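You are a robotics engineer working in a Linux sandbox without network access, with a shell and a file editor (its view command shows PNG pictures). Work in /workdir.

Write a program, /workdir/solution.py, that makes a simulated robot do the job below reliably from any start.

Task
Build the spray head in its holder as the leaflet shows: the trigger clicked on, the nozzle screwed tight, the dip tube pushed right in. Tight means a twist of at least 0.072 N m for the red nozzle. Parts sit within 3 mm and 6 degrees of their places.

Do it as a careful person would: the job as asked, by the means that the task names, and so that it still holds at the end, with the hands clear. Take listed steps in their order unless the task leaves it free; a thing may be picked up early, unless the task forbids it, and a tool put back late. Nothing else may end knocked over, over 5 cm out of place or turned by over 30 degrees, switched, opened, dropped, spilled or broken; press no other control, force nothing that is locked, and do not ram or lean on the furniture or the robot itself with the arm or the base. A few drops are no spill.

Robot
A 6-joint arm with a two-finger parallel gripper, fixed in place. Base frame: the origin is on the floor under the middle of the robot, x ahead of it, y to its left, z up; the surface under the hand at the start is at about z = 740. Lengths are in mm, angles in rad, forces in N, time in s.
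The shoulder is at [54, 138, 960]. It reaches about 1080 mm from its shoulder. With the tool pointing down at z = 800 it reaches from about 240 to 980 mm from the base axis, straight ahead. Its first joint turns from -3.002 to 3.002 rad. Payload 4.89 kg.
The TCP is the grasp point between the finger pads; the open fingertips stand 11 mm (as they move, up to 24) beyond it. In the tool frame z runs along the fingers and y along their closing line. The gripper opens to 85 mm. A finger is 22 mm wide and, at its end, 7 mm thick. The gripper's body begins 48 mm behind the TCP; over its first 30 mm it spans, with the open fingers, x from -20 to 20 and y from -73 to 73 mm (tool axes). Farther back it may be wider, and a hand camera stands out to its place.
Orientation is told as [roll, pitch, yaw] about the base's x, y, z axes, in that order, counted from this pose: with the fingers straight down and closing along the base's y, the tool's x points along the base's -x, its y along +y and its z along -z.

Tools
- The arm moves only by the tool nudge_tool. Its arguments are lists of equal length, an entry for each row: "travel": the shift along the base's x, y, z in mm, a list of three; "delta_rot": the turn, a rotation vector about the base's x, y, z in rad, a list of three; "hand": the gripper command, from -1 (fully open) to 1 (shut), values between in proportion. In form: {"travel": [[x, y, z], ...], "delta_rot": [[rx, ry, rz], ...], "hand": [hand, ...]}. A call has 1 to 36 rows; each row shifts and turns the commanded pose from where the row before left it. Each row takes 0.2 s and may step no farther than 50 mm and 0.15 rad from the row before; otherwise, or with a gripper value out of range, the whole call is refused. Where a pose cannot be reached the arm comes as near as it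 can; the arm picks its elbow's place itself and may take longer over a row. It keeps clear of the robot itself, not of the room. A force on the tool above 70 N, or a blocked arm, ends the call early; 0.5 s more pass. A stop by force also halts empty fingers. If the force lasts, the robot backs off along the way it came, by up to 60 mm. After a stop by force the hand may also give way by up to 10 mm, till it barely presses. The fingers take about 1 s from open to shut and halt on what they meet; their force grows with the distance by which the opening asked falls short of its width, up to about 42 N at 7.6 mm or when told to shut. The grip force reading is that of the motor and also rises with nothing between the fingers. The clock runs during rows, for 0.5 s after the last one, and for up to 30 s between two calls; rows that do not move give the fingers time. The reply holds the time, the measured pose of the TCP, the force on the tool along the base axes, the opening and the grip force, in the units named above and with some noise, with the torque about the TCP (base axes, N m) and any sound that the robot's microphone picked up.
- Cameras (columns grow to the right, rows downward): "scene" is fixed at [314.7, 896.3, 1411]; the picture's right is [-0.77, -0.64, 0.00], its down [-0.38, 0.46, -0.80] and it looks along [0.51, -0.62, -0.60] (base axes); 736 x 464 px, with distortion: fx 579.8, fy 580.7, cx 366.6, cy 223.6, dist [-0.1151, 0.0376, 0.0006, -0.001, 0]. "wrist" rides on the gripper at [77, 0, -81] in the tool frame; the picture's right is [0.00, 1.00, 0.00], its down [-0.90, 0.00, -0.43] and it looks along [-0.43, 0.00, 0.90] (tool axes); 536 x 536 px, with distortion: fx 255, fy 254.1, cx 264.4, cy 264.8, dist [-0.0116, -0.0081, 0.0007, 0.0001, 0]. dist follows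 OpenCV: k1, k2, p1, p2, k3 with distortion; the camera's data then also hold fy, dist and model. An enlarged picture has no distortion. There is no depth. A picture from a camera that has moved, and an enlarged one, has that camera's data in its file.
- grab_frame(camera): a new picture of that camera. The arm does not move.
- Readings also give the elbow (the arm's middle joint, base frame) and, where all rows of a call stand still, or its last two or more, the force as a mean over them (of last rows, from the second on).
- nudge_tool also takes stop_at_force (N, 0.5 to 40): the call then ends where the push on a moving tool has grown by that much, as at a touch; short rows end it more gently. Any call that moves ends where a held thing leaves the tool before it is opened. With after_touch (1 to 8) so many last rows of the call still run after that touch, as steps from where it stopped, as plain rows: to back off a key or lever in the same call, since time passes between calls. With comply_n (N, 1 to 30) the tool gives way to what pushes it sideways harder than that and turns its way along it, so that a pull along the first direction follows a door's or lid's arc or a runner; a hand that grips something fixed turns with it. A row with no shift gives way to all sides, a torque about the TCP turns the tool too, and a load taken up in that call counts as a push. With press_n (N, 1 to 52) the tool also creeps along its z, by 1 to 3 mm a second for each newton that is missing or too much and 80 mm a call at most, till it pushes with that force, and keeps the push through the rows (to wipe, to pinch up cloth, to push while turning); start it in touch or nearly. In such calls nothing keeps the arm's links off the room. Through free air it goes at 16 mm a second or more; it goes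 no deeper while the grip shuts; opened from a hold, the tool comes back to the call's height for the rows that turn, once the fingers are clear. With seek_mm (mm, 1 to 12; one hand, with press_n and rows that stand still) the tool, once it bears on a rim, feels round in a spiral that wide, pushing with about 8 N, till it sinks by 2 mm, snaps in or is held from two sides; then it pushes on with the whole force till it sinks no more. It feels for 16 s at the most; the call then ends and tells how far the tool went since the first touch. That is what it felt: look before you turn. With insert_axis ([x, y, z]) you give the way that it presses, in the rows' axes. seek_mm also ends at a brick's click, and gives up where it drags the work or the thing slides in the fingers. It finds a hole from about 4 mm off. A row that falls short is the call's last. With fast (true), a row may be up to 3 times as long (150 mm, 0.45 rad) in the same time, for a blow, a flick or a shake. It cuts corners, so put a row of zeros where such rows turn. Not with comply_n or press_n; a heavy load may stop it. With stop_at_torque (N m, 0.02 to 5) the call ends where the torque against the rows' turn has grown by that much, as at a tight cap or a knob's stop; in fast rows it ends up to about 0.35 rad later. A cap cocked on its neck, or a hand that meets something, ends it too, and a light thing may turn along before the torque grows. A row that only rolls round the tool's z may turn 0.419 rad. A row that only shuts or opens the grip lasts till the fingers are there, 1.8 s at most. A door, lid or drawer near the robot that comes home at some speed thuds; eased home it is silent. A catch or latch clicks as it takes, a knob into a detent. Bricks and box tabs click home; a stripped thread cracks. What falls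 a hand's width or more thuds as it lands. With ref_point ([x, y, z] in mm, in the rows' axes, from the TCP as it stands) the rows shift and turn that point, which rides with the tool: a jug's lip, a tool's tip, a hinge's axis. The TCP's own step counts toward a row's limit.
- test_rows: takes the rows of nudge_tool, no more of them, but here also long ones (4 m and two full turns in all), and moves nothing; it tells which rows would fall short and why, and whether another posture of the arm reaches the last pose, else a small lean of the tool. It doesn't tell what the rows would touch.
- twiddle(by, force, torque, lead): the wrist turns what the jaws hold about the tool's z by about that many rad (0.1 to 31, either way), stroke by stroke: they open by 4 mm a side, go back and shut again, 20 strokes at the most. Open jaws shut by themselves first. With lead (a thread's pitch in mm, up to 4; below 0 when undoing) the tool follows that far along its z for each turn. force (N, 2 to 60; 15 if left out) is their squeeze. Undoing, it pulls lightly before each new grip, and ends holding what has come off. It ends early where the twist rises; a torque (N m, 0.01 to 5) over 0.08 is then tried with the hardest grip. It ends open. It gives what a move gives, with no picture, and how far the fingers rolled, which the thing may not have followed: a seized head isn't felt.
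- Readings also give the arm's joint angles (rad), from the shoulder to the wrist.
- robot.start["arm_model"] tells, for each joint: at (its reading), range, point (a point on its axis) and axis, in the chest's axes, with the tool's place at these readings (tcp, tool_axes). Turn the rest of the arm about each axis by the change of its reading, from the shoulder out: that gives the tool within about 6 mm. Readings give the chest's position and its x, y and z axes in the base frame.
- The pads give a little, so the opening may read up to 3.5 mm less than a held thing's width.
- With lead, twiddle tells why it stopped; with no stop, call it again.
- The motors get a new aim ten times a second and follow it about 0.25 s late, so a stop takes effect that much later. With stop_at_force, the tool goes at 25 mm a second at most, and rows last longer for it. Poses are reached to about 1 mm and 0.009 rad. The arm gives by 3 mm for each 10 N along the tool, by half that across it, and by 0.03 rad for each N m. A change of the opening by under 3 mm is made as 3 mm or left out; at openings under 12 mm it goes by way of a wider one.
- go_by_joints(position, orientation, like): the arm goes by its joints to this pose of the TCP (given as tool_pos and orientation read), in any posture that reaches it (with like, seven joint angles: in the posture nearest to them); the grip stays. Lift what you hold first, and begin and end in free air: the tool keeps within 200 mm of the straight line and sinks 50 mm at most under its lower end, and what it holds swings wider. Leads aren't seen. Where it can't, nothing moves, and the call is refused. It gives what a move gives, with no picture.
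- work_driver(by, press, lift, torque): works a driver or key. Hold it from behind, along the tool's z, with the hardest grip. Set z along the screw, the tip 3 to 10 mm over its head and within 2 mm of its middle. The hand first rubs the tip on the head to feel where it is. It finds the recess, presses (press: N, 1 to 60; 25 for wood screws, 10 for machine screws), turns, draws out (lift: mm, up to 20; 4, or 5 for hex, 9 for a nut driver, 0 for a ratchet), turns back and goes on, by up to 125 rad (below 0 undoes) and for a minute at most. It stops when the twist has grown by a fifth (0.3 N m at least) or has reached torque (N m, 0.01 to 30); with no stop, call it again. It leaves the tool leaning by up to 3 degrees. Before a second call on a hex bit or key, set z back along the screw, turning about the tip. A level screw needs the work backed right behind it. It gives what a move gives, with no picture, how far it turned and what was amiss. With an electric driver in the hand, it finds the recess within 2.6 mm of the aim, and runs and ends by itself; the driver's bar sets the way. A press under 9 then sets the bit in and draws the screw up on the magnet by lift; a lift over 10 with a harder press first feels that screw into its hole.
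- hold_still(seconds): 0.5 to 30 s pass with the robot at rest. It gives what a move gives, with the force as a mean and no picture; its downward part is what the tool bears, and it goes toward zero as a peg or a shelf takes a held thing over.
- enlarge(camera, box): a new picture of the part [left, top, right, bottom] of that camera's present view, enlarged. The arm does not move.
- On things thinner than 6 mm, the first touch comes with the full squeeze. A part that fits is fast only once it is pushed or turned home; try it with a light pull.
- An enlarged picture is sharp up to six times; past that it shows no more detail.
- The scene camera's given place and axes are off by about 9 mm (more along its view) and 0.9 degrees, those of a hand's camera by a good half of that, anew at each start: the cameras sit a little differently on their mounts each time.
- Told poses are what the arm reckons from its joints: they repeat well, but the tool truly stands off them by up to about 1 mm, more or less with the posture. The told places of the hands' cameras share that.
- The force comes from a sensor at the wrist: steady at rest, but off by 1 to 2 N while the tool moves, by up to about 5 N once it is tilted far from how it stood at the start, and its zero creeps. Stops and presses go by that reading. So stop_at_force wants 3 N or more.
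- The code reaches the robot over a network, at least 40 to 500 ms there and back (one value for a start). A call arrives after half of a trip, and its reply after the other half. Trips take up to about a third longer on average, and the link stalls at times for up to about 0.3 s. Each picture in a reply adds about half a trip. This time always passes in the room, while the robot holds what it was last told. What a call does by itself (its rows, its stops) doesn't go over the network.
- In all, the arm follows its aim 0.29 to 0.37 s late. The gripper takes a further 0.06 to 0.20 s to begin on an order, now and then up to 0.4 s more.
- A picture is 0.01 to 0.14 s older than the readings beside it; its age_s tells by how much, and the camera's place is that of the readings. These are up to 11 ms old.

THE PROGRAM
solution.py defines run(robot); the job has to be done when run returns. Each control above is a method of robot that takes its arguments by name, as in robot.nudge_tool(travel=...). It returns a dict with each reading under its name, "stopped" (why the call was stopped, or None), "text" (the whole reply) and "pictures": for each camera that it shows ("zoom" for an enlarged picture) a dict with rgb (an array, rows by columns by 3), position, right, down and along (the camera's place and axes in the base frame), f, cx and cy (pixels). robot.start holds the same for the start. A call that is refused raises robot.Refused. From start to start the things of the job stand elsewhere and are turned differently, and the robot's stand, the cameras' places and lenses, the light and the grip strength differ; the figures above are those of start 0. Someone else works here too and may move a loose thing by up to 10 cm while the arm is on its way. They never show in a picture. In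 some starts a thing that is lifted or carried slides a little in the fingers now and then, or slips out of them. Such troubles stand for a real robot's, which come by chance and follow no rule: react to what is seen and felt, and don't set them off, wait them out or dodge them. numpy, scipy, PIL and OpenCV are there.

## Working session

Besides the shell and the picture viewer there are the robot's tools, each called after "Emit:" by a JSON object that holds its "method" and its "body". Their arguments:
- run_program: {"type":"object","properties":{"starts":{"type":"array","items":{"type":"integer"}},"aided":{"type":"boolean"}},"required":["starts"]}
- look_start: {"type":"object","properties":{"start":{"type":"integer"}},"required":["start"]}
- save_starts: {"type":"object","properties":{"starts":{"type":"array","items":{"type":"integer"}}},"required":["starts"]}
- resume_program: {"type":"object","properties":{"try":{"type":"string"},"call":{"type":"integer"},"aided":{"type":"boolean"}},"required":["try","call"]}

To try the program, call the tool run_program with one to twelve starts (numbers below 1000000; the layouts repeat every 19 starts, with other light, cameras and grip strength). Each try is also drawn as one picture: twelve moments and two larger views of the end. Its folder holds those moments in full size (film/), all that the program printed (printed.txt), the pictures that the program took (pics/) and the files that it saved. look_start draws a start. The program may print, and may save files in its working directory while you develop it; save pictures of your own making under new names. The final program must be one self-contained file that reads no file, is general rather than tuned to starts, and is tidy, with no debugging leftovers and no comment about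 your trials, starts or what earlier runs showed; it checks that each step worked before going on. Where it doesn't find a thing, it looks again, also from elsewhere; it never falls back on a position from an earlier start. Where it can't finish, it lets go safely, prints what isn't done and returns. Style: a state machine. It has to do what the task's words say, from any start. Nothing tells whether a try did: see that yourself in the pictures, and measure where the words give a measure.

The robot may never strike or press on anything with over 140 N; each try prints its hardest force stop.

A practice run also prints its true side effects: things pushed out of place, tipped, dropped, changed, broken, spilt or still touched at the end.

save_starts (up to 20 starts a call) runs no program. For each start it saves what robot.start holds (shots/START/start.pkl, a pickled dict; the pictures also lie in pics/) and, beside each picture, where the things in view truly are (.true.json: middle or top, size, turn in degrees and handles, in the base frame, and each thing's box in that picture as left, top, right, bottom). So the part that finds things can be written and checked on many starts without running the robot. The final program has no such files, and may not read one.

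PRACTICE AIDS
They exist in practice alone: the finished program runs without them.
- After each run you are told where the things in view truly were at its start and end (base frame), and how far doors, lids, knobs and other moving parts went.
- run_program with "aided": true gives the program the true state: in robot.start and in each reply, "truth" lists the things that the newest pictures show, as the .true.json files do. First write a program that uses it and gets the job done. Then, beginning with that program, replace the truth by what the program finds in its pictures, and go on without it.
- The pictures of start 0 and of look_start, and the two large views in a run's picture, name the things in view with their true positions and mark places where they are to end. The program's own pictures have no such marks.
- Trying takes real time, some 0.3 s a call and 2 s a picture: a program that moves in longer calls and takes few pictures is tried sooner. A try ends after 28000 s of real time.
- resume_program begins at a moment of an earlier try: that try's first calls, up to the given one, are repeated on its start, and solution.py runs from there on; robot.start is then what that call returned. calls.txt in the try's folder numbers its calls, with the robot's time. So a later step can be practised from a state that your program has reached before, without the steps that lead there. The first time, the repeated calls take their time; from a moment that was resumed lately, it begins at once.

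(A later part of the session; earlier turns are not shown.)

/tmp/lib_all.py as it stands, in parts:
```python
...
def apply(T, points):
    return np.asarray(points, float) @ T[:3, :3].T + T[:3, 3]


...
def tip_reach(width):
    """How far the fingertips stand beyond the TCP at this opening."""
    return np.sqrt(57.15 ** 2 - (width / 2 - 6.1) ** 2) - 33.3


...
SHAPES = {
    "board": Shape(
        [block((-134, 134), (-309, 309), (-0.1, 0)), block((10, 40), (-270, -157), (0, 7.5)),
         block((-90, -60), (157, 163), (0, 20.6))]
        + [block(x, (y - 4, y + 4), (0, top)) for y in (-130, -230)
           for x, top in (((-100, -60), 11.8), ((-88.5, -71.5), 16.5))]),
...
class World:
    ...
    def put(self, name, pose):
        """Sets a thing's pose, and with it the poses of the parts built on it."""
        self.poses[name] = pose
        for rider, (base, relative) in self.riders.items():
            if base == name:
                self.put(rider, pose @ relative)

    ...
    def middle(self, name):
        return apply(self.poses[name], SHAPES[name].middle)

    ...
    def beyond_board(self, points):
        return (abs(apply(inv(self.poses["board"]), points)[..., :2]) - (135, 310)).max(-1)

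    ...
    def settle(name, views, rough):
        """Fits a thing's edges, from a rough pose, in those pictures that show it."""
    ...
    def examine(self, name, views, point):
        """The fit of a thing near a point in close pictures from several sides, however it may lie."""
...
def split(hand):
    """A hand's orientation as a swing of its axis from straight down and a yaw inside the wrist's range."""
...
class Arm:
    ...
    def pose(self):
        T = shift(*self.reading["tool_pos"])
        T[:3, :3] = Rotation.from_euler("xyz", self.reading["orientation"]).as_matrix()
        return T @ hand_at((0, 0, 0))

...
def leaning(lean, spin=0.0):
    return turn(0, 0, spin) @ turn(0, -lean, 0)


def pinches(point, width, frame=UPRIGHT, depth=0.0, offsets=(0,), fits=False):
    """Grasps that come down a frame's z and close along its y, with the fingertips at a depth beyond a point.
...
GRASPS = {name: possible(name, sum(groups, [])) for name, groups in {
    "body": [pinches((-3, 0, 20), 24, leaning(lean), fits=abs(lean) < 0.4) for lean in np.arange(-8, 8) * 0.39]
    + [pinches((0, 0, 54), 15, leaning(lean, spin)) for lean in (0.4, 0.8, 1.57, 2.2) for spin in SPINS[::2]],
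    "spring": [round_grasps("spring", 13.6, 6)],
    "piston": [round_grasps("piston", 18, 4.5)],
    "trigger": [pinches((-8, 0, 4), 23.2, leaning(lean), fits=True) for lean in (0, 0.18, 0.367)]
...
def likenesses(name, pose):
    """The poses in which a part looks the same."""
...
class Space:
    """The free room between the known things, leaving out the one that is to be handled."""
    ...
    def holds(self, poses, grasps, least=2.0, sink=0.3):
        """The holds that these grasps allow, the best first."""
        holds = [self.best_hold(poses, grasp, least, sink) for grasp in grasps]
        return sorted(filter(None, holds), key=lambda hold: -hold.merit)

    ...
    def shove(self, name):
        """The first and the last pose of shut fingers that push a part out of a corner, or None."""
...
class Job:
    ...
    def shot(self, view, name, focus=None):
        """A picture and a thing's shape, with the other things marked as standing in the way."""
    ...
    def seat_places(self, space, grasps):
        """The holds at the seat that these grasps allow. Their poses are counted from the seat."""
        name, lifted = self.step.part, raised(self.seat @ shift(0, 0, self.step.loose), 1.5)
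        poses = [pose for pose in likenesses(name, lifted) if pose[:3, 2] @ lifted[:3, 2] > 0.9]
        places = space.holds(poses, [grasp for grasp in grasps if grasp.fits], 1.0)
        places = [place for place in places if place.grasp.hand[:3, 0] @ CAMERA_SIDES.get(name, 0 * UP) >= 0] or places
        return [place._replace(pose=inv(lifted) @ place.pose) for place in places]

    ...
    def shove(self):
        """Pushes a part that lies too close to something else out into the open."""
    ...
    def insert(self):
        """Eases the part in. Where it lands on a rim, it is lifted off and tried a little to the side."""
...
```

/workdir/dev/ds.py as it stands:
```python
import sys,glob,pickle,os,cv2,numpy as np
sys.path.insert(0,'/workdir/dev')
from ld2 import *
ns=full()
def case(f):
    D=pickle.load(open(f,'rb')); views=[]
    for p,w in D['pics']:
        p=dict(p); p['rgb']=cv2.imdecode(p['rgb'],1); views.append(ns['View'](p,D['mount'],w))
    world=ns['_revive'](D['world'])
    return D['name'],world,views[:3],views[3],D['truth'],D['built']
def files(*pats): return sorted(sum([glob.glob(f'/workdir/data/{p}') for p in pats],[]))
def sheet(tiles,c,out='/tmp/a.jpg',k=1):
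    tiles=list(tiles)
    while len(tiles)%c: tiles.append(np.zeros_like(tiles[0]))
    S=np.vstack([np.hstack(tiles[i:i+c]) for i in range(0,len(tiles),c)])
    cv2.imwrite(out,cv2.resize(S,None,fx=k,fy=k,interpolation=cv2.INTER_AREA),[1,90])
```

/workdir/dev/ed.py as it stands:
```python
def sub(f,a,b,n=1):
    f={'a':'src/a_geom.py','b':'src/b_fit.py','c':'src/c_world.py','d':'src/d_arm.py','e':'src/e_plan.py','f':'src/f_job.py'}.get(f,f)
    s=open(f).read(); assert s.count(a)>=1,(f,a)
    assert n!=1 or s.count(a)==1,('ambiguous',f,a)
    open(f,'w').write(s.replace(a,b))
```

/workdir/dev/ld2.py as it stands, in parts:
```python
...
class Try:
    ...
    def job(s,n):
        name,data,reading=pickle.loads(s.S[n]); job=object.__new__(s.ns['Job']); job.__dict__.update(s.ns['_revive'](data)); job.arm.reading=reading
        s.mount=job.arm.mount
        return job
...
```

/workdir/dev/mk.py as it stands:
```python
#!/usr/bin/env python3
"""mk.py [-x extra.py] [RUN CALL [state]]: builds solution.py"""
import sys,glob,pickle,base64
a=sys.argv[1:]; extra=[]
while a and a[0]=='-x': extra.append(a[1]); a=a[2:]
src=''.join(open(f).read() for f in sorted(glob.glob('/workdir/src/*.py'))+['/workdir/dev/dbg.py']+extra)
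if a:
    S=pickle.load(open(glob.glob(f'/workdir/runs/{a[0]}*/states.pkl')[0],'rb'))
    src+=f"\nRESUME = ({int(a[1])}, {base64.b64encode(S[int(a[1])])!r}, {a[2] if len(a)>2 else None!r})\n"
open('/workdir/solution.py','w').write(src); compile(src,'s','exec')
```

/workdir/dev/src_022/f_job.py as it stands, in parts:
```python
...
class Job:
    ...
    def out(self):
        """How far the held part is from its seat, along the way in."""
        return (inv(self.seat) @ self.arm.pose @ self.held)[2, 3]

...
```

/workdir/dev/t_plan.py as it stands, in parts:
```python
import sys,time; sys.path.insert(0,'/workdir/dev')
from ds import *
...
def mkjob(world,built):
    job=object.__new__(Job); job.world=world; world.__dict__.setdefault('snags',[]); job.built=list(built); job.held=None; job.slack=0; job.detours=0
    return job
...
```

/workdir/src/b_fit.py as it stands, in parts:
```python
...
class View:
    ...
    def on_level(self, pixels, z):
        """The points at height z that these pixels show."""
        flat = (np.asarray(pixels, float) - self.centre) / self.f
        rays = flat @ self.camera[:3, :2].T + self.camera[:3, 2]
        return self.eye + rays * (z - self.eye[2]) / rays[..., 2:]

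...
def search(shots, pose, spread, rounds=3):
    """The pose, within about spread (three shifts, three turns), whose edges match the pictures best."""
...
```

```bash
cd /workdir; cat > /tmp/t1.py <<'E'
import sys; sys.path.insert(0,'/workdir/dev')
from t_plan import *
ns['dbg']=lambda *a:None
f=files('spring_023s41_87*')[0]
name,w,views,wide,t,b=case(f); job=mkjob(w,b)
point=views[0].on_level(views[0].size/2,apply(w.poses[name],SHAPES[name].middle)[2])
fit=w.examine(name,[job.shot(v,name)[0] for v in views],point); w.put(name,fit.pose)
print(t, w.middle(name), w.beyond_board(w.middle(name)), apply(inv(w.poses['board']),w.middle(name)), w.poses['board'][:3,:3].T@fit.pose[:3,2])
print({k:w.middle(k).round() for k in w.poses})
skin=apply(fit.pose,SHAPES[name].skin); print(skin[:,2].min(),skin[:,2].max())
sp=Space(w,name)
print([(round(h.merit,1),[g is h.grasp for g in GRASPS[name]].index(True)) for h in sp.holds(likenesses(name,fit.pose),GRASPS[name],0.2)])
a,b=sp.shove(name); print(w.poses['board'][:3,:3].T@(b-a)[:3,3], a[2,3]-tip_reach(0))
cv2.imwrite('/tmp/a.jpg',np.hstack([v.rgb for v in views]+[wide.rgb])[...,::-1])
E
python3 /tmp/t1.py
```

```text
body 74 6
spring 21 1
piston 21 1
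trigger 38 6
pin 21 1
nozzle 21 1
tube 14 2
{'name': 'steel spring', 'centre': [718.0, 302.0, 746.0], 'size': [12.0, 12.0, 14.0], 'yaw': 132.0, 'tilt': 90, 'foot_top_z': [738.0, 753.0]} [718.7  301.84 744.9 ] 13.10822965809632 [148.11 -17.53  -3.8 ] [-0.73 -0.68  0.  ]
{'board': array([571., 320., 759.]), 'leaflet': array([853., 343., 873.]), 'holder': array([591., 320., 772.]), 'trigger': array([496., 513., 765.]), 'tube': array([486., 158., 770.]), 'nozzle': array([725.,  15., 750.]), 'piston': array([549., 135., 761.]), 'pin': array([703., 252., 759.]), 'spring': array([719., 302., 745.]), 'body': array([591., 371., 810.])}
739.3097946384014 750.4944786634512
[]
[  0.06 -28.     0.  ] 741.5
```

View /tmp/a.jpg

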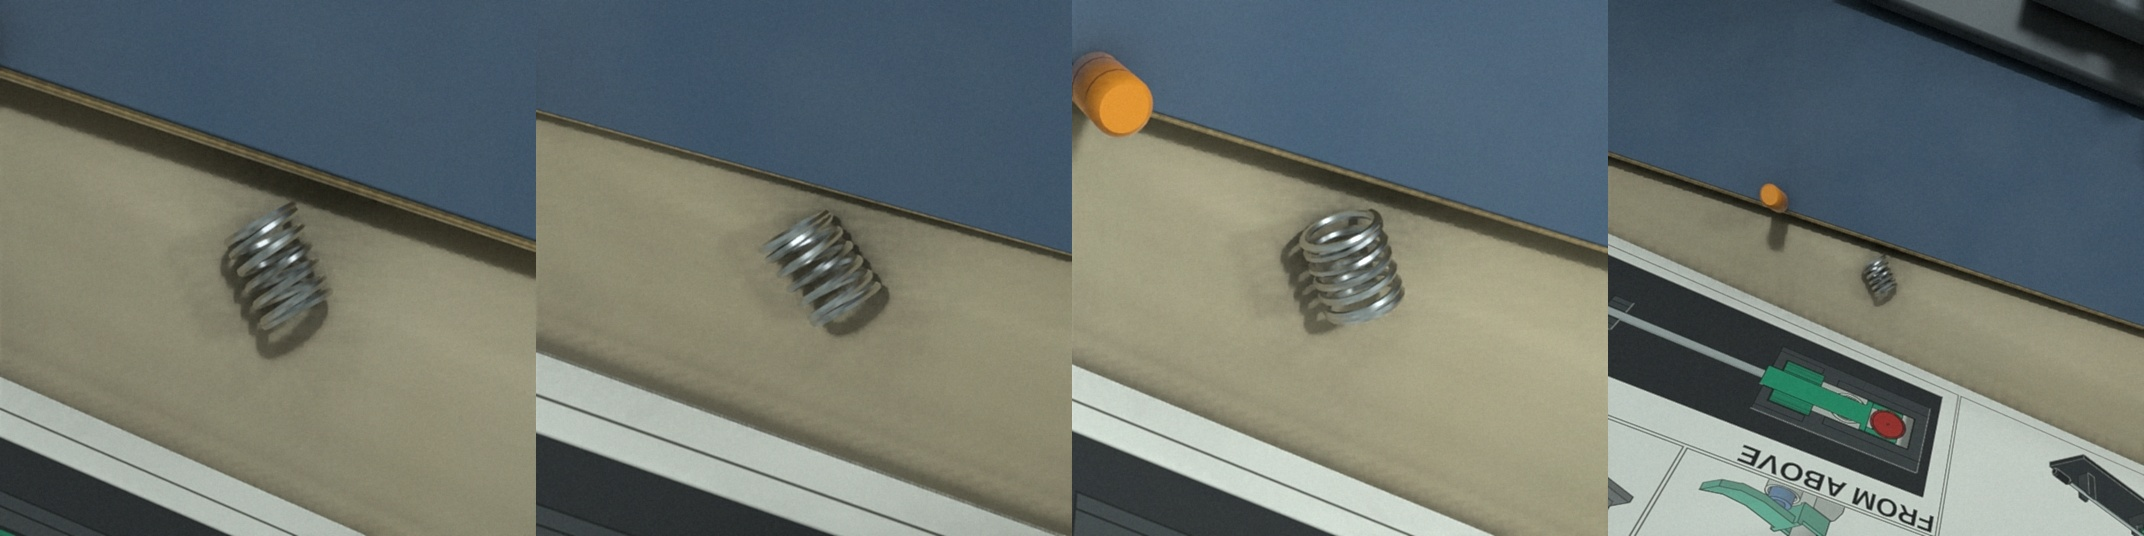

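```bash
cd /workdir; python3 - <<'E'
import sys; sys.path.insert(0,'dev')
from ed import sub
sub('e',"rooms = np.minimum(things.query((target + 25 * ways)[:, :2])[0], to_edge.clip(max=40))","rooms = 0.6 * things.query((target + 25 * ways)[:, :2])[0].clip(max=60) + to_edge.clip(max=40)")
E
python3 /tmp/t1.py | tail -1; python3 dev/t_plan.py 'tube_023s55*' | tail -3; python3 dev/mk.py
```

```text
[-0.06 28.   -0.  ] 741.5
tube_023s55_468 0.85 err [-0.4  0.6  1.1] tilt 89/24 9.6s | shove [-28.   0.] z750.0 1.4s > SEAT g1 m6.2/6.4 lean0.02 0.1s
tube_023s55_476 0.87 err [-0.5  0.6  0.9] tilt 89/24 10.1s | shove [-28.   0.] z750.0 1.6s > SEAT g1 m6.2/6.4 lean0.02 0.1s
tube_023s55_484 0.85 err [-0.4 -0.   1. ] tilt 89/24 8.7s | shove [-28.   0.] z750.0 1.5s > SEAT g1 m6.2/6.4 lean0.02 0.1s
```

Emit:
{"method": "run_program", "body": {"starts": [52,54,55,39,41,57,58,59], "aided": true}}

```text
start 52: the program ran to its end; ended at 817 s after 446 calls; force stops 0; side effects: none; picture: runs/024_start52/film.png
truly, at the start (base frame, mm): spray head holder middle [672.0, 399.0, 772.0], turned -60.0 degrees; pump body middle [829.0, 559.0, 785.0], turned -37.0 degrees; steel spring middle [863.0, 92.0, 747.0], turned -85.0 degrees; blue piston middle [872.0, 341.0, 747.0], turned 95.0 degrees; orange swirl pin middle [616.0, 140.0, 759.0], turned 170.0 degrees; white dip tube middle [614.0, 251.0, 753.0], turned -2.0 degrees; green trigger middle [641.0, 584.0, 757.0], turned 150.0 degrees; red nozzle middle [821.0, 98.0, 760.0], turned -132.0 degrees; blue work board middle [720.0, 370.0, 755.0], turned -90.0 degrees
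truly, at the end (base frame, mm): spray head holder middle [672.0, 399.0, 772.0], turned -60.0 degrees; pump body middle [646.0, 445.0, 809.0], turned -59.0 degrees; blue piston middle [645.0, 446.0, 819.0], turned 8.0 degrees; white dip tube middle [697.0, 358.0, 789.0], turned -60.0 degrees; green trigger middle [650.0, 438.0, 834.0], turned -59.0 degrees; red nozzle middle [633.0, 466.0, 844.0], turned -133.0 degrees; blue work board middle [720.0, 370.0, 755.0], turned -90.0 degrees; leaflet middle [1034.0, 412.0, 873.0], turned -100.0 degrees
setback: the part has left the fingers
done: the spray head is built

start 54: the program ran to its end; ended at 691 s after 361 calls; force stops 0; side effects: none; picture: runs/024_start54/film.png
truly, at the start (base frame, mm): spray head holder middle [628.0, 261.0, 772.0], turned 38.0 degrees; pump body middle [643.0, 516.0, 785.0], turned 120.0 degrees; steel spring middle [769.0, 16.0, 746.0], turned -95.0 degrees; blue piston middle [493.0, 187.0, 761.0], turned 160.0 degrees; orange swirl pin middle [627.0, 109.0, 759.0], turned -138.0 degrees; white dip tube middle [495.0, 72.0, 754.0], turned 98.0 degrees; green trigger middle [536.0, 436.0, 757.0], turned 6.0 degrees; red nozzle middle [715.0, 10.0, 760.0], turned -1.0 degrees; blue work board middle [623.0, 256.0, 755.0], turned -93.0 degrees
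truly, at the end (base frame, mm): spray head holder middle [628.0, 261.0, 772.0], turned 38.0 degrees; pump body middle [587.0, 229.0, 809.0], turned 38.0 degrees; blue piston middle [586.0, 228.0, 819.0], turned -176.0 degrees; white dip tube middle [667.0, 291.0, 789.0], turned 38.0 degrees; green trigger middle [593.0, 234.0, 834.0], turned 39.0 degrees; red nozzle middle [567.0, 213.0, 844.0], turned -11.0 degrees; blue work board middle [623.0, 256.0, 755.0], turned -93.0 degrees; leaflet middle [924.0, 257.0, 873.0], turned -96.0 degrees
done: the spray head is built

start 55: the program ran to its end; ended at 829 s after 430 calls; force stops 0; side effects: none; picture: runs/024_start55/film.png
truly, at the start (base frame, mm): spray head holder middle [740.0, 370.0, 772.0], turned -90.0 degrees; pump body middle [810.0, 650.0, 785.0], turned 76.0 degrees; steel spring middle [867.0, 322.0, 747.0], turned 105.0 degrees; blue piston middle [701.0, 168.0, 761.0], turned -13.0 degrees; orange swirl pin middle [645.0, 224.0, 759.0], turned 41.0 degrees; white dip tube middle [568.0, 195.0, 745.0], turned -91.0 degrees; green trigger middle [682.0, 533.0, 757.0], turned 65.0 degrees; red nozzle middle [841.0, 126.0, 760.0], turned -147.0 degrees
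truly, at the end (base frame, mm): spray head holder middle [740.0, 371.0, 772.0], turned -90.0 degrees; pump body middle [740.0, 423.0, 809.0], turned -90.0 degrees; blue piston middle [740.0, 425.0, 819.0], turned 56.0 degrees; white dip tube middle [740.0, 322.0, 789.0], turned -90.0 degrees; green trigger middle [740.0, 416.0, 834.0], turned -90.0 degrees; red nozzle middle [740.0, 448.0, 844.0], turned -156.0 degrees; blue work board middle [720.0, 370.0, 755.0], turned -90.0 degrees; leaflet middle [1010.0, 340.0, 873.0], turned -96.0 degrees
setback: the part has left the fingers
done: the spray head is built

start 39: the program ran to its end; ended at 656 s after 344 calls; force stops 0; side effects: none; picture: runs/024_start39/film.png
truly, at the start (base frame, mm): spray head holder middle [586.0, 299.0, 772.0], turned 125.0 degrees; pump body middle [741.0, 481.0, 785.0], turned 73.0 degrees; steel spring middle [636.0, -9.0, 756.0], turned 131.0 degrees; blue piston middle [742.0, 185.0, 761.0], turned -160.0 degrees; orange swirl pin middle [672.0, 77.0, 759.0], turned -151.0 degrees; white dip tube middle [539.0, 62.0, 762.0], turned 46.0 degrees; green trigger middle [572.0, 468.0, 757.0], turned -12.0 degrees; red nozzle middle [743.0, 1.0, 760.0], turned -143.0 degrees; blue work board middle [620.0, 270.0, 755.0], turned -90.0 degrees
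truly, at the end (base frame, mm): spray head holder middle [587.0, 299.0, 772.0], turned 125.0 degrees; pump body middle [617.0, 256.0, 809.0], turned 125.0 degrees; blue piston middle [617.0, 256.0, 819.0], turned 142.0 degrees; white dip tube middle [559.0, 339.0, 789.0], turned 125.0 degrees; green trigger middle [613.0, 262.0, 834.0], turned 125.0 degrees; red nozzle middle [631.0, 236.0, 844.0], turned -149.0 degrees; blue work board middle [620.0, 270.0, 755.0], turned -90.0 degrees; leaflet middle [907.0, 234.0, 873.0], turned -84.0 degrees
setback: the spring has moved
done: the spray head is built

start 41: the program ran to its end; ended at 959 s after 440 calls; force stops 0; side effects: none; picture: runs/024_start41/film.png
truly, at the start (base frame, mm): spray head holder middle [590.0, 320.0, 772.0], turned -90.0 degrees; pump body middle [584.0, 638.0, 785.0], turned 101.0 degrees; steel spring middle [718.0, 302.0, 746.0], turned 132.0 degrees; blue piston middle [549.0, 135.0, 761.0], turned 53.0 degrees; orange swirl pin middle [702.0, 252.0, 759.0], turned -17.0 degrees; white dip tube middle [489.0, 179.0, 766.0], turned 82.0 degrees; green trigger middle [495.0, 513.0, 765.0], turned -90.0 degrees; red nozzle middle [725.0, 16.0, 750.0], turned -114.0 degrees; blue work board middle [570.0, 320.0, 755.0], turned -90.0 degrees; leaflet middle [851.0, 344.0, 873.0], turned -97.0 degrees
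truly, at the end (base frame, mm): spray head holder middle [590.0, 320.0, 772.0], turned -90.0 degrees; pump body middle [591.0, 373.0, 809.0], turned -90.0 degrees; blue piston middle [590.0, 374.0, 819.0], turned 127.0 degrees; white dip tube middle [591.0, 272.0, 789.0], turned -90.0 degrees; green trigger middle [591.0, 365.0, 834.0], turned -90.0 degrees; red nozzle middle [591.0, 398.0, 844.0], turned -109.0 degrees; blue work board middle [570.0, 320.0, 755.0], turned -90.0 degrees; leaflet middle [857.0, 346.0, 873.0], turned -96.0 degrees
setback: there is no room to grip the spring
setback: the part has left the fingers
done: the spray head is built

start 57: the program ran to its end; ended at 619 s after 324 calls; force stops 0; side effects: none; picture: runs/024_start57/film.png
truly, at the start (base frame, mm): spray head holder middle [768.0, 337.0, 772.0], turned 44.0 degrees; pump body middle [829.0, 519.0, 785.0], turned -112.0 degrees; steel spring middle [850.0, 79.0, 756.0], turned 36.0 degrees; blue piston middle [605.0, 269.0, 761.0], turned -31.0 degrees; orange swirl pin middle [779.0, 202.0, 759.0], turned 38.0 degrees; white dip tube middle [679.0, 194.0, 757.0], turned -170.0 degrees; green trigger middle [705.0, 527.0, 757.0], turned 171.0 degrees; red nozzle middle [810.0, 110.0, 760.0], turned -90.0 degrees
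truly, at the end (base frame, mm): spray head holder middle [767.0, 337.0, 772.0], turned 44.0 degrees; pump body middle [730.0, 300.0, 809.0], turned 44.0 degrees; blue piston middle [729.0, 299.0, 819.0], turned -8.0 degrees; white dip tube middle [803.0, 370.0, 789.0], turned 44.0 degrees; green trigger middle [735.0, 305.0, 834.0], turned 44.0 degrees; red nozzle middle [712.0, 282.0, 844.0], turned -113.0 degrees; blue work board middle [720.0, 370.0, 755.0], turned -90.0 degrees; leaflet middle [997.0, 462.0, 873.0], turned -93.0 degrees
setback: the part has left the fingers
done: the spray head is built

start 58: the program ran to its end; ended at 1018 s after 445 calls; force stops 0; side effects: sh tube on the floor; picture: runs/024_start58/film.png
truly, at the start (base frame, mm): spray head holder middle [586.0, 299.0, 772.0], turned 125.0 degrees; pump body middle [741.0, 481.0, 785.0], turned 73.0 degrees; steel spring middle [636.0, -9.0, 756.0], turned 131.0 degrees; blue piston middle [742.0, 185.0, 761.0], turned -160.0 degrees; orange swirl pin middle [672.0, 77.0, 759.0], turned -151.0 degrees; white dip tube middle [539.0, 62.0, 762.0], turned 46.0 degrees; green trigger middle [572.0, 468.0, 757.0], turned -12.0 degrees; red nozzle middle [743.0, 1.0, 760.0], turned -143.0 degrees
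truly, at the end (base frame, mm): spray head holder middle [586.0, 299.0, 772.0], turned 125.0 degrees; pump body middle [616.0, 256.0, 809.0], turned 126.0 degrees; white dip tube middle [76.0, 401.0, 5.0], turned 137.0 degrees; green trigger middle [612.0, 262.0, 834.0], turned 126.0 degrees; red nozzle middle [631.0, 236.0, 844.0], turned -153.0 degrees
setback: the spring has moved
setback: the part has left the fingers
setback: there is no place to look from
setback: what looked like the tube is something else
setback: the tube is not to be seen
setback: the tube is not where it was
setback: there is no place to look from
setback: the tube is not where it was
setback: what looked like the tube is something else
setback: the tube has moved
setback: the tube is not where it was
setback: there is no place to look from
setback: what looked like the tube is something else
setback: what looked like the tube is something else
setback: the tube has moved
not done: tube

start 59: the program ran to its end; ended at 698 s after 308 calls; force stops 0; side effects: none; picture: runs/024_start59/film.png
truly, at the start (base frame, mm): spray head holder middle [735.0, 361.0, 772.0], turned 93.0 degrees; pump body middle [815.0, 511.0, 785.0], turned 16.0 degrees; steel spring middle [666.0, 44.0, 756.0], turned 173.0 degrees; blue piston middle [844.0, 228.0, 761.0], turned -86.0 degrees; orange swirl pin middle [696.0, 94.0, 759.0], turned 144.0 degrees; white dip tube middle [585.0, 76.0, 752.0], turned 120.0 degrees; green trigger middle [689.0, 532.0, 757.0], turned -165.0 degrees; red nozzle middle [789.0, 52.0, 760.0], turned 165.0 degrees
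truly, at the end (base frame, mm): spray head holder middle [735.0, 361.0, 772.0], turned 94.0 degrees; pump body middle [738.0, 308.0, 809.0], turned 94.0 degrees; blue piston middle [738.0, 308.0, 819.0], turned -8.0 degrees; white dip tube middle [732.0, 409.0, 789.0], turned 93.0 degrees; green trigger middle [738.0, 316.0, 834.0], turned 93.0 degrees; red nozzle middle [740.0, 283.0, 844.0], turned 161.0 degrees; blue work board middle [720.0, 320.0, 755.0], turned -90.0 degrees; leaflet middle [1031.0, 340.0, 873.0], turned -95.0 degrees
setback: the spring has moved
done: the spray head is built
```

```bash
cd /workdir; python3 dev/rep.py 024 | cut -c1-220; grep -n "STATE" runs/024_start58/debug.txt | grep tube | head -8
```

```text
== 024_start39 layout 1 calls 340 t 650 | put_downs ['spring', 'tube'] | ['done: the spray head is built']
     [91] setback: the spring has moved
     off: body[0 0 0] spring[ 0 -1 0] piston[1 0 0] trigger[-1 0 0] pin[0 0 0] nozzle[0 0 0] tube[1 0 0]
== 024_start41 layout 3 calls 436 t 950 | put_downs ['spring', 'spring', 'nozzle', 'tube'] | ['done: the spray head is built']
     [94] setback: there is no room to grip the spring
     [363] setback: the part has left the fingers
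     off: body[-1 1 0] spring[1 1 0] piston[-1 0 0] trigger[0 1 0] pin[-1 0 0] nozzle[-1 1 0] tube[0 1 0]
== 024_start52 layout 14 calls 442 t 810 | put_downs ['body', 'piston', 'piston', 'pin', 'pin'] | ['done: the spray head is built']
     [279] setback: the part has left the fingers
     off: body[-1 0 0] spring[-1 1 0] piston[-1 0 0] trigger[0 0 0] pin[-1 0 0] nozzle[0 0 0] tube[0 1 0]
== 024_start54 layout 16 calls 357 t 684 | put_downs ['spring', 'spring', 'tube'] | ['done: the spray head is built']
     off: body[0 0 0] spring[1 0 0] piston[0 0 0] trigger[0 0 0] pin[0 0 0] nozzle[0 0 0] tube[1 0 0]
== 024_start55 layout 17 calls 426 t 821 | put_downs ['spring', 'pin', 'tube'] | ['done: the spray head is built']
     [254] setback: the part has left the fingers
     off: body[0 0 0] spring[0 2 0] piston[-1 0 0] trigger[0 0 0] pin[0 0 0] nozzle[0 0 0] tube[1 0 0]
== 024_start57 layout 0 calls 320 t 612 | put_downs ['tube'] | ['done: the spray head is built']
     [274] setback: the part has left the fingers
     off: body[ 0 -1 0] spring[-1 -2 0] piston[-1 -1 0] trigger[-1 -1 0] pin[ 0 -1 0] nozzle[-1 -1 0] tube[ 1 -1 0]
== 024_start58 layout 1 calls 443 t 1009 | put_downs ['tube'] | ['not done: tube']
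     [69] setback: the spring has moved
     [268] setback: the part has left the fingers
     [269]   TEXT heard: thud
     [273] setback: there is no place to look from
     [281] setback: what looked like the tube is something else
     [294] setback: the tube is not to be seen
     [309] setback: the tube is not where it was
     [325] setback: there is no place to look from
     [328] setback: the tube is not where it was
     [348] setback: what looked like the tube is something else
     [371] setback: the tube has moved
     [376] setback: the tube is not where it was
     [392] setback: there is no place to look from
     [400] setback: what looked like the tube is something else
     [420] setback: what looked like the tube is something else
     [443] setback: the tube has moved
     off: body[0 0 0] spring[-1 0 0] piston[0 1 0] trigger[-1 0 0] pin[ 0 -1 0] nozzle[ 0 -1 0] tube[ 328 359 -784]
== 024_start59 layout 2 calls 304 t 690 | put_downs [] | ['done: the spray head is built']
     [67] setback: the spring has moved
     off: body[-1 1 0] spring[1 1 0] piston[0 1 0] trigger[-1 0 0] pin[-1 1 0] nozzle[-1 0 0] tube[0 0 0]
175:[252] STATE find tube t=561 cpu=85
178:[259] STATE plan tube t=572 cpu=94
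180:[259] STATE pick tube t=572 cpu=96
184:[267] STATE put_down tube t=600 cpu=96
187:[268] STATE recover tube t=603 cpu=97
189:[269] STATE find tube t=608 cpu=97
192:[273] STATE recover tube t=614 cpu=99
193:[274] STATE find tube t=619 cpu=99
```

View /workdir/runs/024_start58/film.png

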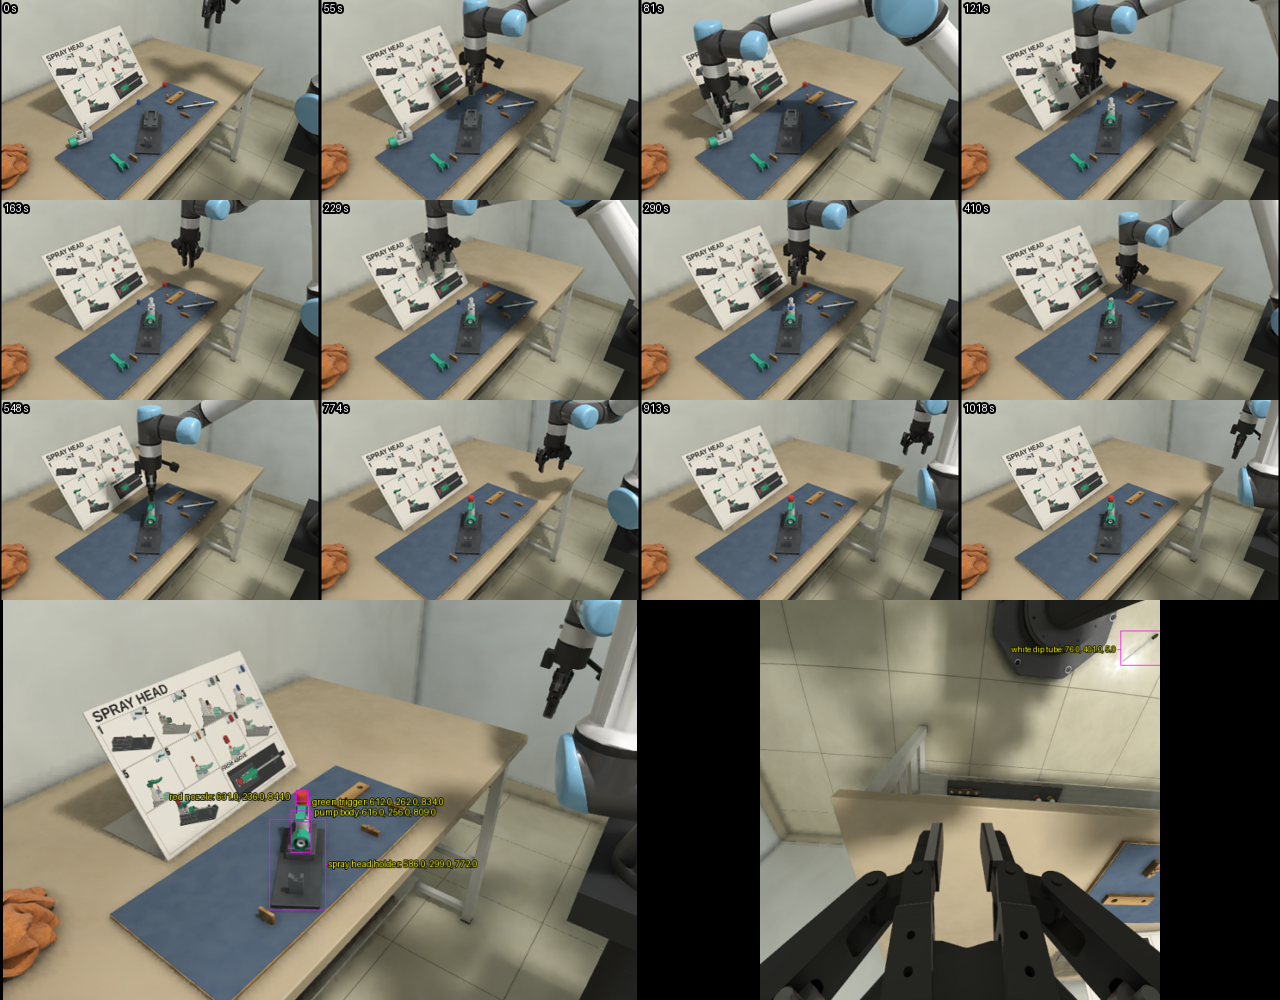

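```bash
cd /workdir; sed -n 175,192p runs/024_start58/debug.txt | cut -c1-260; cat dev/lg.py; python3 dev/lg.py 024_start58 264 270 tube | cut -c1-260; python3 - <<'E'
import pickle,numpy as np
np.set_printoptions(precision=1,suppress=True,linewidth=200)
L=pickle.load(open('/workdir/runs/024_start58/log.pkl','rb'))
k=L[268][1]; print(np.c_[np.array(k['travel']),np.array(k['delta_rot'])*57.3]); print(L[268][2]['text'][:900])
E
```

```text
[252] STATE find tube t=561 cpu=85
[259]   examine ['0.47(0.91/-0.1/1)', '-0.18(0.50/0.0/8)', '-0.32(0.49/0.1/-3)', '0.48(0.91/-0.1/1)', '0.48(0.91/-0.1/1)']
[259] study tube [] 0.912 [486.26   7.65 769.66] x->-124.9 z[ 0.695  0.714 -0.09 ] middle [539.06  61.89 762.8 ] TRUE [539.0, 62.0, 762.0] yaw 46.0 tilt 5
[259] STATE plan tube t=572 cpu=94
[259] plan False 3 5.658 15 [504.94  26.84 788.09] x->45.8 z[-0.063 -0.065 -0.996] 13.805 [649.73 530.21 773.15] x->-150.0 z[-0.023 -0.013 -1.   ]
[259] STATE pick tube t=572 cpu=96
[262] confirm tube False 0.93 [ 0.06  0.54 -0.  ] 0.0
[262] line up [ 0.05  0.55 -0.  ] [ 0. -0.  0.]
[266] gripped 5.9 of 6 short 0.0 standoff 15 [ 0.3 -1.4 -0.7] [0.19, 0.03, 0.02]
[267] STATE put_down tube t=600 cpu=96
[268]   stopped: stopped in row 10: the held thing left the tool; the commanded pose is now the measured one
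[268] setback: the part has left the fingers
[268] STATE recover tube t=603 cpu=97
[269]   TEXT heard: thud
[269] STATE find tube t=608 cpu=97
[272]   scan tube ['0.33+0.37@[391. 111.]', '0.32+0.66@[360. 204.]'] TRUE [76.0, 401.0, 5.0] yaw 137.0 tilt 117
[273] setback: there is no place to look from
[273] STATE recover tube t=614 cpu=99
#!/usr/bin/env python3
"""lg.py RUN a b [name...]: the calls a..b"""
import sys,pickle,glob,numpy as np
np.set_printoptions(precision=1,suppress=True,linewidth=200)
d=glob.glob(f'/workdir/runs/{sys.argv[1]}')[0]
L=pickle.load(open(d+'/log.pkl','rb')); off=min(pickle.load(open(d+'/states.pkl','rb')))
for n in range(int(sys.argv[2]),int(sys.argv[3])+1):
    if n-off>=len(L): break
    name,k,r=L[n-off]
    tr=[f"{t['name'].split()[-1]}{t['centre']} y{t['yaw']} t{t['tilt']}" for t in r.get('truth') or [] if t['name'].split()[-1] in sys.argv[4:]]
    if name=='nudge_tool': print(n,'rows',len(k['travel']),np.sum(k['travel'],0),'h%.2f'%k['hand'][0],'F' if 'stop_at_force' in k else '','->',r['tool_pos'],r['wrist_force'],'w',r['width'],r.get('heard') or '',(r['stopped'] or '')[:45],*tr)
    else: print(n,name,r.get('width',''),*tr)
264 rows 1 [0. 0. 0.] h0.65  -> [506.1, 28.4, 803.5] [0.7, -2.2, -0.4] w 14.7   tube[539.0, 62.0, 762.0] y46.0 t5
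265 rows 7 [ -0.9  -1.  -14.9] h0.65 F -> [505.5, 27.5, 788.5] [0.1, -1.4, -0.5] w 14.7   tube[539.0, 62.0, 762.0] y46.0 t5
266 rows 1 [0. 0. 0.] h1.00  -> [505.5, 27.5, 788.5] [0.3, -1.4, -0.7] w 5.9   tube[539.0, 62.0, 762.0] y46.0 t5
267 rows 6 [ 0.  0. 25.] h1.00 F -> [505.2, 27.6, 813.4] [0.3, -1.8, -1.3] w 5.9   tube[539.0, 62.0, 787.0] y46.0 t5
268 rows 32 [144.6 502.8  -9. ] h1.00  -> [502.9, 142.8, 840.4] [0.4, -2.3, -0.6] w 0.0  stopped in row 10: the held thing left the to tube[490.0, 128.0, 753.0] y77.0 t31
269 rows 19 [ 0.   0.  68.3] h1.00 F -> [503.0, 142.4, 908.4] [0.3, -1.5, -1.3] w 0.0 thud  tube[76.0, 401.0, 5.0] y137.0 t117
270 rows 16 [46.6 88.7  9.4] h1.00  -> [549.4, 231.6, 918.0] [0.3, -1.3, -0.4] w 0.0   tube[76.0, 401.0, 5.0] y137.0 t117
[[  0.    0.   13.5   0.   -0.   -0. ]
 [  0.    0.   13.5  -0.   -0.    0. ]
 [  0.    0.    0.   -0.    0.    0. ]
 [ -0.4  17.9   0.    0.6   0.3   7. ]
 [ -0.3  18.    0.    0.6   0.3   7. ]
 [ -0.4  17.9   0.    0.5   0.3   7. ]
 [ -0.4  17.9   0.    0.5   0.3   7. ]
 [ -0.4  18.    0.    0.5   0.3   7. ]
 [ -0.3  17.9   0.    0.5   0.3   7. ]
 [ -0.4  17.9   0.    0.5   0.3   7. ]
 [ -0.4  18.    0.    0.5   0.2   7. ]
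 [ -0.3  17.9   0.    0.5   0.2   7. ]
 [ -0.4  17.9   0.    0.5   0.2   7. ]
 [ -0.4  18.    0.    0.4   0.2   7. ]
 [ -0.4  17.9   0.    0.4   0.2   7. ]
 [  0.    0.    0.   -0.    0.   -0. ]
 [ 13.6  26.1   0.    0.4   0.2   7.2]
 [ 13.5  26.2   0.    0.4   0.1   7.2]
 [ 13.6  26.1   0.    0.4   0.1   7.2]
 [ 13.6  26.2   0.    0.4   0.1   7.2]
 [ 13.5  26.1   0.    0.4   0.1   7.2]
 [ 13.6  26.2   0.    0.4   0.1   7.2]
 [ 13.5  26.1   0.    0.4   0.1   7.2]
 [ 13.6  26.2   0.    0.3   0.    7.2]
 [ 13.5  26.1   0.    0.3   0.    7.2]
 [ 13.6  26.2   0.    0.3   0.    7.2]
 [ 13.5  26.1   0.    0.3   0.    7.2]
 [  0.    0.    0.   -0.    0.    0. ]
 [  0.    0.  -12.    0.   -0.    0. ]
 [  0.    0.  -12.    0.    0.    0. ]
 [  0.    0.  -12.    0.    0.    0. ]
 [  0.    0.    0.   -0.    0.    0. ]]
time: 602.8
tool_pos: [502.9, 142.8, 840.4]
orientation: [-0.052, -0.054, -1.553]
wrist_force: [0.4, -2.3, -0.6]
ft_torque: [0.3, 0.03, 0.01]
width: 0.0
grip_force: 25.5
joint angles: [0.047, 0.227, 0.0, 2.166, 2.337, 1.623, 1.604]
elbow: [154.8, 12.0, 1374.0]
joints allow a turn about the tool's z of: [1.396, -4.538]
chest position: [0.0, -0.2, 960.0]
chest axes: [[1.0, -0.0001, 0.0], [0.0001, 1.0, 0.0001], [0.0, -0.0001, 1.0]]
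stopped in row 10: the held thing left the tool; the commanded pose is now the measured one
```

```bash
cd /workdir; cat > dev/slips.py <<'E'
import pickle,glob,re,os,sys,numpy as np
np.set_printoptions(precision=0,suppress=True,linewidth=200)
for d in sorted(sum([glob.glob(f'/workdir/runs/{a}*') for a in sys.argv[1:]],[])):
    try: L=pickle.load(open(d+'/log.pkl','rb'))
    except Exception: continue
    for n,(name,k,r) in enumerate(L):
        if 'left the tool' in str(r.get('stopped')):
            prev={}
            for x in L[:n]:
                for t in x[2].get('truth') or []: prev[t['name'].split()[-1]]=t
            tp=np.array(L[n-1][2]['tool_pos'])
            if not prev: continue
            part=min((p for p in prev if p not in('board','holder','leaflet')),key=lambda p:np.linalg.norm(np.array(prev[p]['centre'])-tp)-25*(p=='tube'))
            seq=[t for x in L[n:n+8] for t in x[2].get('truth') or [] if t['name'].split()[-1]==part]
            row=int(re.search(r'row (\d+)',r['stopped'])[1]) if 'row' in r['stopped'] else 0
            tr=np.array(k['travel']); v=tr[min(max(row-2,0),len(tr)-1)]*5
            p=np.array(r['tool_pos'])
            print(os.path.basename(d),n,part,'row',row,'/',len(tr),'tcp',p,'v',v,'end',seq[-1]['centre'] if seq else None,'tilt',seq[-1]['tilt'] if seq else None,'dist %.0f'%np.linalg.norm((np.array(seq[-1]['centre'])-p)[:2]) if seq else '')
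E
python3 dev/slips.py 01 02
```

```text
022_start41 40 body row 20 / 29 tcp [590. 465. 851.] v [  0. -41.   6.] end [617.0, 488.0, 785.0] tilt 0 dist 35
022_start42 105 piston row 8 / 20 tcp [747. 185. 895.] v [0. 0. 0.] end [763.0, 177.0, 753.0] tilt 53 dist 18
022_start44 73 spring row 4 / 17 tcp [611.  44. 854.] v [ 0.  0. 70.] end [611.0, 44.0, 756.0] tilt 0 dist 0
022_start46 111 piston row 6 / 15 tcp [584. 240. 841.] v [59. 92. 26.] end [557.0, 198.0, 761.0] tilt 0 dist 50
022_start46 542 tube row 11 / 18 tcp [569. 290. 884.] v [ -24. -133.    0.] end [578.0, 309.0, 754.0] tilt 3 dist 21
022_start48 197 trigger row 5 / 13 tcp [489. 496. 834.] v [ -15. -105.   46.] end [495.0, 513.0, 765.0] tilt 1 dist 18
022_start48 324 nozzle row 6 / 10 tcp [493. 446. 870.] v [ -47. -168.   71.] end [496.0, 511.0, 759.0] tilt 90 dist 65
023_start42 299 tube row 6 / 6 tcp [677. 544. 799.] v [ 0.  0. 25.] end [654.0, 532.0, 754.0] tilt 2 dist 26
023_start46 145 trigger row 4 / 11 tcp [636. 512. 824.] v [0. 0. 0.] end [630.0, 502.0, 757.0] tilt 21 dist 11Traceback (most recent call last):
  File "/workdir/dev/slips.py", line 11, in <module>
    tp=np.array(L[n-1][2]['tool_pos'])
                ~~~~~~~~~^^^^^^^^^^^^
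KeyError: 'tool_pos'
```

```bash
cd /workdir; sed -i "s/tp=np.array(L\[n-1\]\[2\]\['tool_pos'\])/tp=np.array([x[2]['tool_pos'] for x in L[:n] if 'tool_pos' in x[2]][-1])/" dev/slips.py; python3 dev/slips.py 023 024; grep -c "STATE pick" runs/02[234]*/printed.txt runs/024*/debug.txt | tr '\n' ' ' | sed 's/runs.//g; s/.printed.txt//g; s/.debug.txt//g'
```

```text
023_start42 299 tube row 6 / 6 tcp [677. 544. 799.] v [ 0.  0. 25.] end [654.0, 532.0, 754.0] tilt 2 dist 26
023_start46 145 trigger row 4 / 11 tcp [636. 512. 824.] v [0. 0. 0.] end [630.0, 502.0, 757.0] tilt 21 dist 11
023_start50 371 tube row 5 / 20 tcp [583. 126. 863.] v [ 0.  0. 69.] end [603.0, 130.0, 753.0] tilt 3 dist 21
023_start50 388 tube row 6 / 6 tcp [576. 127. 798.] v [ 0.  0. 25.] end [599.0, 130.0, 753.0] tilt 3 dist 23
023_start51 158 trigger row 18 / 36 tcp [546. 508. 868.] v [  9. -25.  10.] end [557.0, 522.0, 757.0] tilt 21 dist 18
023_start53 267 tube row 11 / 12 tcp [529. 415. 816.] v [  0.   0. -42.] end [533.0, 366.0, 754.0] tilt 8 dist 49
024_start41 363 tube row 25 / 36 tcp [558. 234. 889.] v [19. 20.  0.] end [523.0, 217.0, 759.0] tilt 9 dist 39
024_start52 279 pin row 1 / 1 tcp [617. 141. 790.] v [0. 0. 0.] end [616.0, 148.0, 753.0] tilt 90 dist 7
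024_start55 254 pin row 1 / 1 tcp [646. 217. 793.] v [0. 0. 0.] end [648.0, 225.0, 759.0] tilt 0 dist 8
024_start57 274 tube row 6 / 6 tcp [729. 468. 801.] v [ 0.  0. 25.] end [708.0, 456.0, 754.0] tilt 2 dist 24
024_start58 268 tube row 10 / 32 tcp [503. 143. 840.] v [-2. 90.  0.] end [76.0, 401.0, 5.0] tilt 117 dist 499
022_start38:0 022_start39:11 022_start40:0 022_start41:2 022_start42:3 022_start43:13 022_start44:9 022_start45:12 022_start46:18 022_start47:5 022_start48:14 022_start49:9 023_start39:0 023_start41:0 023_start42:0 023_start46:0 023_start47:0 023_start50:0 023_start51:0 023_start52:0 023_start53:0 023_start54:0 023_start55:0 023_start56:0 024_start39:0 024_start41:0 024_start52:0 024_start54:0 024_start55:0 024_start57:0 024_start58:0 024_start59:0 024_start39:10 024_start41:12 024_start52:13 024_start54:10 024_start55:11 024_start57:9 024_start58:10 024_start59:8 
```

```bash
cd /workdir; python3 dev/mkdata.py '024*' | tail -1; cat > /tmp/t2.py <<'E'
import sys; sys.path.insert(0,'/workdir/dev')
from t_plan import *
ns['dbg']=lambda *a:None
seen=set()
for f in sorted(files('tube_02[234]*'),key=lambda f:(int(f.split('s')[-1].split('_')[0])%19,f.split('_')[1],int(f.split('_')[-1][:-4]))):
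    lay=int(f.split('s')[-1].split('_')[0])%19
    if lay in seen: continue
    seen.add(lay)
    name,w,views,wide,t,b=case(f); job=mkjob(w,b)
    if name not in w.poses: continue
    fit=w.settle(name,views,w.poses[name]); w.put(name,fit.pose)
    sp=Space(w,name); out=[]
    for z in (31,37,43,49,55):
        gs=pinches((0,0,z),6,leaning(np.pi/2),3,fits=True)
        for g in gs:
            pl=job.seat_places(sp,[g]); h=sp.holds(likenesses(name,fit.pose),[g],1)
            out.append(('%4.1f'%h[0].merit if h else '  - ')+'/'+('%4.1f'%pl[0].merit if pl else '  - '))
        out.append('|')
    print('%2d'%lay,'%.2f'%fit.support,*out)
E
python3 /tmp/t2.py
```

```text
body 74 6
spring 21 1
piston 21 1
trigger 38 6
pin 21 1
nozzle 21 1
tube 14 2
 0 0.88   - /  -    - /  -  |   - /  -    - /  -  |   - / 6.0   - / 4.9 |   - / 6.8   - / 5.7 |   - / 6.8  2.2/ 5.7 |
 1 0.91  2.9/  -   2.3/  -  |  0.9/  -   0.3/  -  |   - / 3.8   - / 4.1 |   - / 6.1   - / 6.4 |   - / 6.1   - / 6.3 |
 2 0.65  6.4/  -   5.8/  -  |  6.4/  -   5.8/  -  |   - / 4.6   - / 4.3 |   - / 6.4   - / 6.1 |   - / 6.4   - / 6.1 |
 3 0.90  5.9/  -   5.6/  -  |  5.9/  -   5.6/  -  |  5.9/ 3.9  5.6/ 4.2 |  5.9/ 6.1  5.6/ 6.4 |  5.9/ 6.1  5.6/ 6.3 |
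 4 0.47   - /  -    - /  -  |   - /  -    - /  -  |   - / 5.4   - / 5.0 |   - / 6.4   - / 6.0 |   - / 6.4   - / 6.0 |
 5 0.91   - /  -    - /  -  |   - /  -    - /  -  |   - / 5.3   - / 5.0 |   - / 6.3   - / 6.1 |   - / 6.3   - / 6.1 |
 6 0.73  6.9/  -    - /  -  |  2.2/  -    - /  -  |   - / 6.1   - / 4.8 |   - / 6.9   - / 5.6 |   - / 6.9   - / 5.6 |
 7 0.86  6.0/  -   6.3/  -  |  6.0/  -   6.3/  -  |  6.0/ 4.1  6.3/ 4.4 |  6.0/ 6.1  6.3/ 6.4 |  3.1/ 6.1  3.4/ 6.4 |
 8 0.41   - /  -    - /  -  |   - /  -    - /  -  |   - / 4.9   - / 5.0 |   - / 6.2   - / 6.3 |   - / 6.2   - / 6.2 |
 9 0.90  5.9/  -   5.7/  -  |  5.9/  -   5.7/  -  |  5.9/ 3.8  5.7/ 4.0 |  5.9/ 6.2  5.7/ 6.3 |  5.9/ 6.2  5.7/ 6.3 |
10 0.84   - /  -    - /  -  |  1.0/  -   2.1/  -  |  4.2/ 5.2  5.2/ 4.2 |  5.7/ 6.7  6.7/ 5.7 |  5.7/ 6.7  6.7/ 5.7 |
11 0.91  5.9/  -   6.4/  -  |  5.9/  -   6.4/  -  |  5.9/ 4.7  6.4/ 5.2 |  5.9/ 6.0  6.4/ 6.4 |  5.9/ 6.0  6.4/ 6.4 |
12 0.89  6.8/  -    - /  -  |  6.8/  -    - /  -  |  6.8/ 5.9   - /  -  |  6.8/ 6.9   - /  -  |  6.8/ 6.9   - /  -  |
13 0.86  6.0/  -   6.3/  -  |  6.0/  -   6.3/  -  |  6.0/ 4.5  6.3/ 4.9 |  6.0/ 6.0  6.3/ 6.4 |  6.0/ 6.0  6.3/ 6.4 |
14 0.88  6.7/  -   5.4/  -  |  6.7/  -   5.4/  -  |  6.7/ 5.6  5.4/ 5.4 |  6.7/ 6.3  5.4/ 6.1 |  6.7/ 6.3  5.4/ 6.1 |
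15 0.90   - /  -    - /  -  |   - /  -    - /  -  |   - / 4.4   - / 4.8 |   - / 6.1   - / 6.4 |   - / 6.1   - / 6.4 |
16 0.92   - /  -    - /  -  |   - /  -    - /  -  |   - / 4.6   - / 3.5 |   - / 6.8   - / 5.6 |  5.2/ 6.8  5.6/ 5.6 |
17 0.87   - /  -    - /  -  |   - /  -    - /  -  |   - / 4.1   - / 4.4 |   - / 6.1   - / 6.4 |   - / 6.1   - / 6.4 |
18 0.90  6.8/  -   5.5/  -  |  6.8/  -   5.5/  -  |  4.0/ 5.4  2.7/ 5.0 |   - / 6.4   - / 6.0 |   - / 6.4   - / 6.0 |
```

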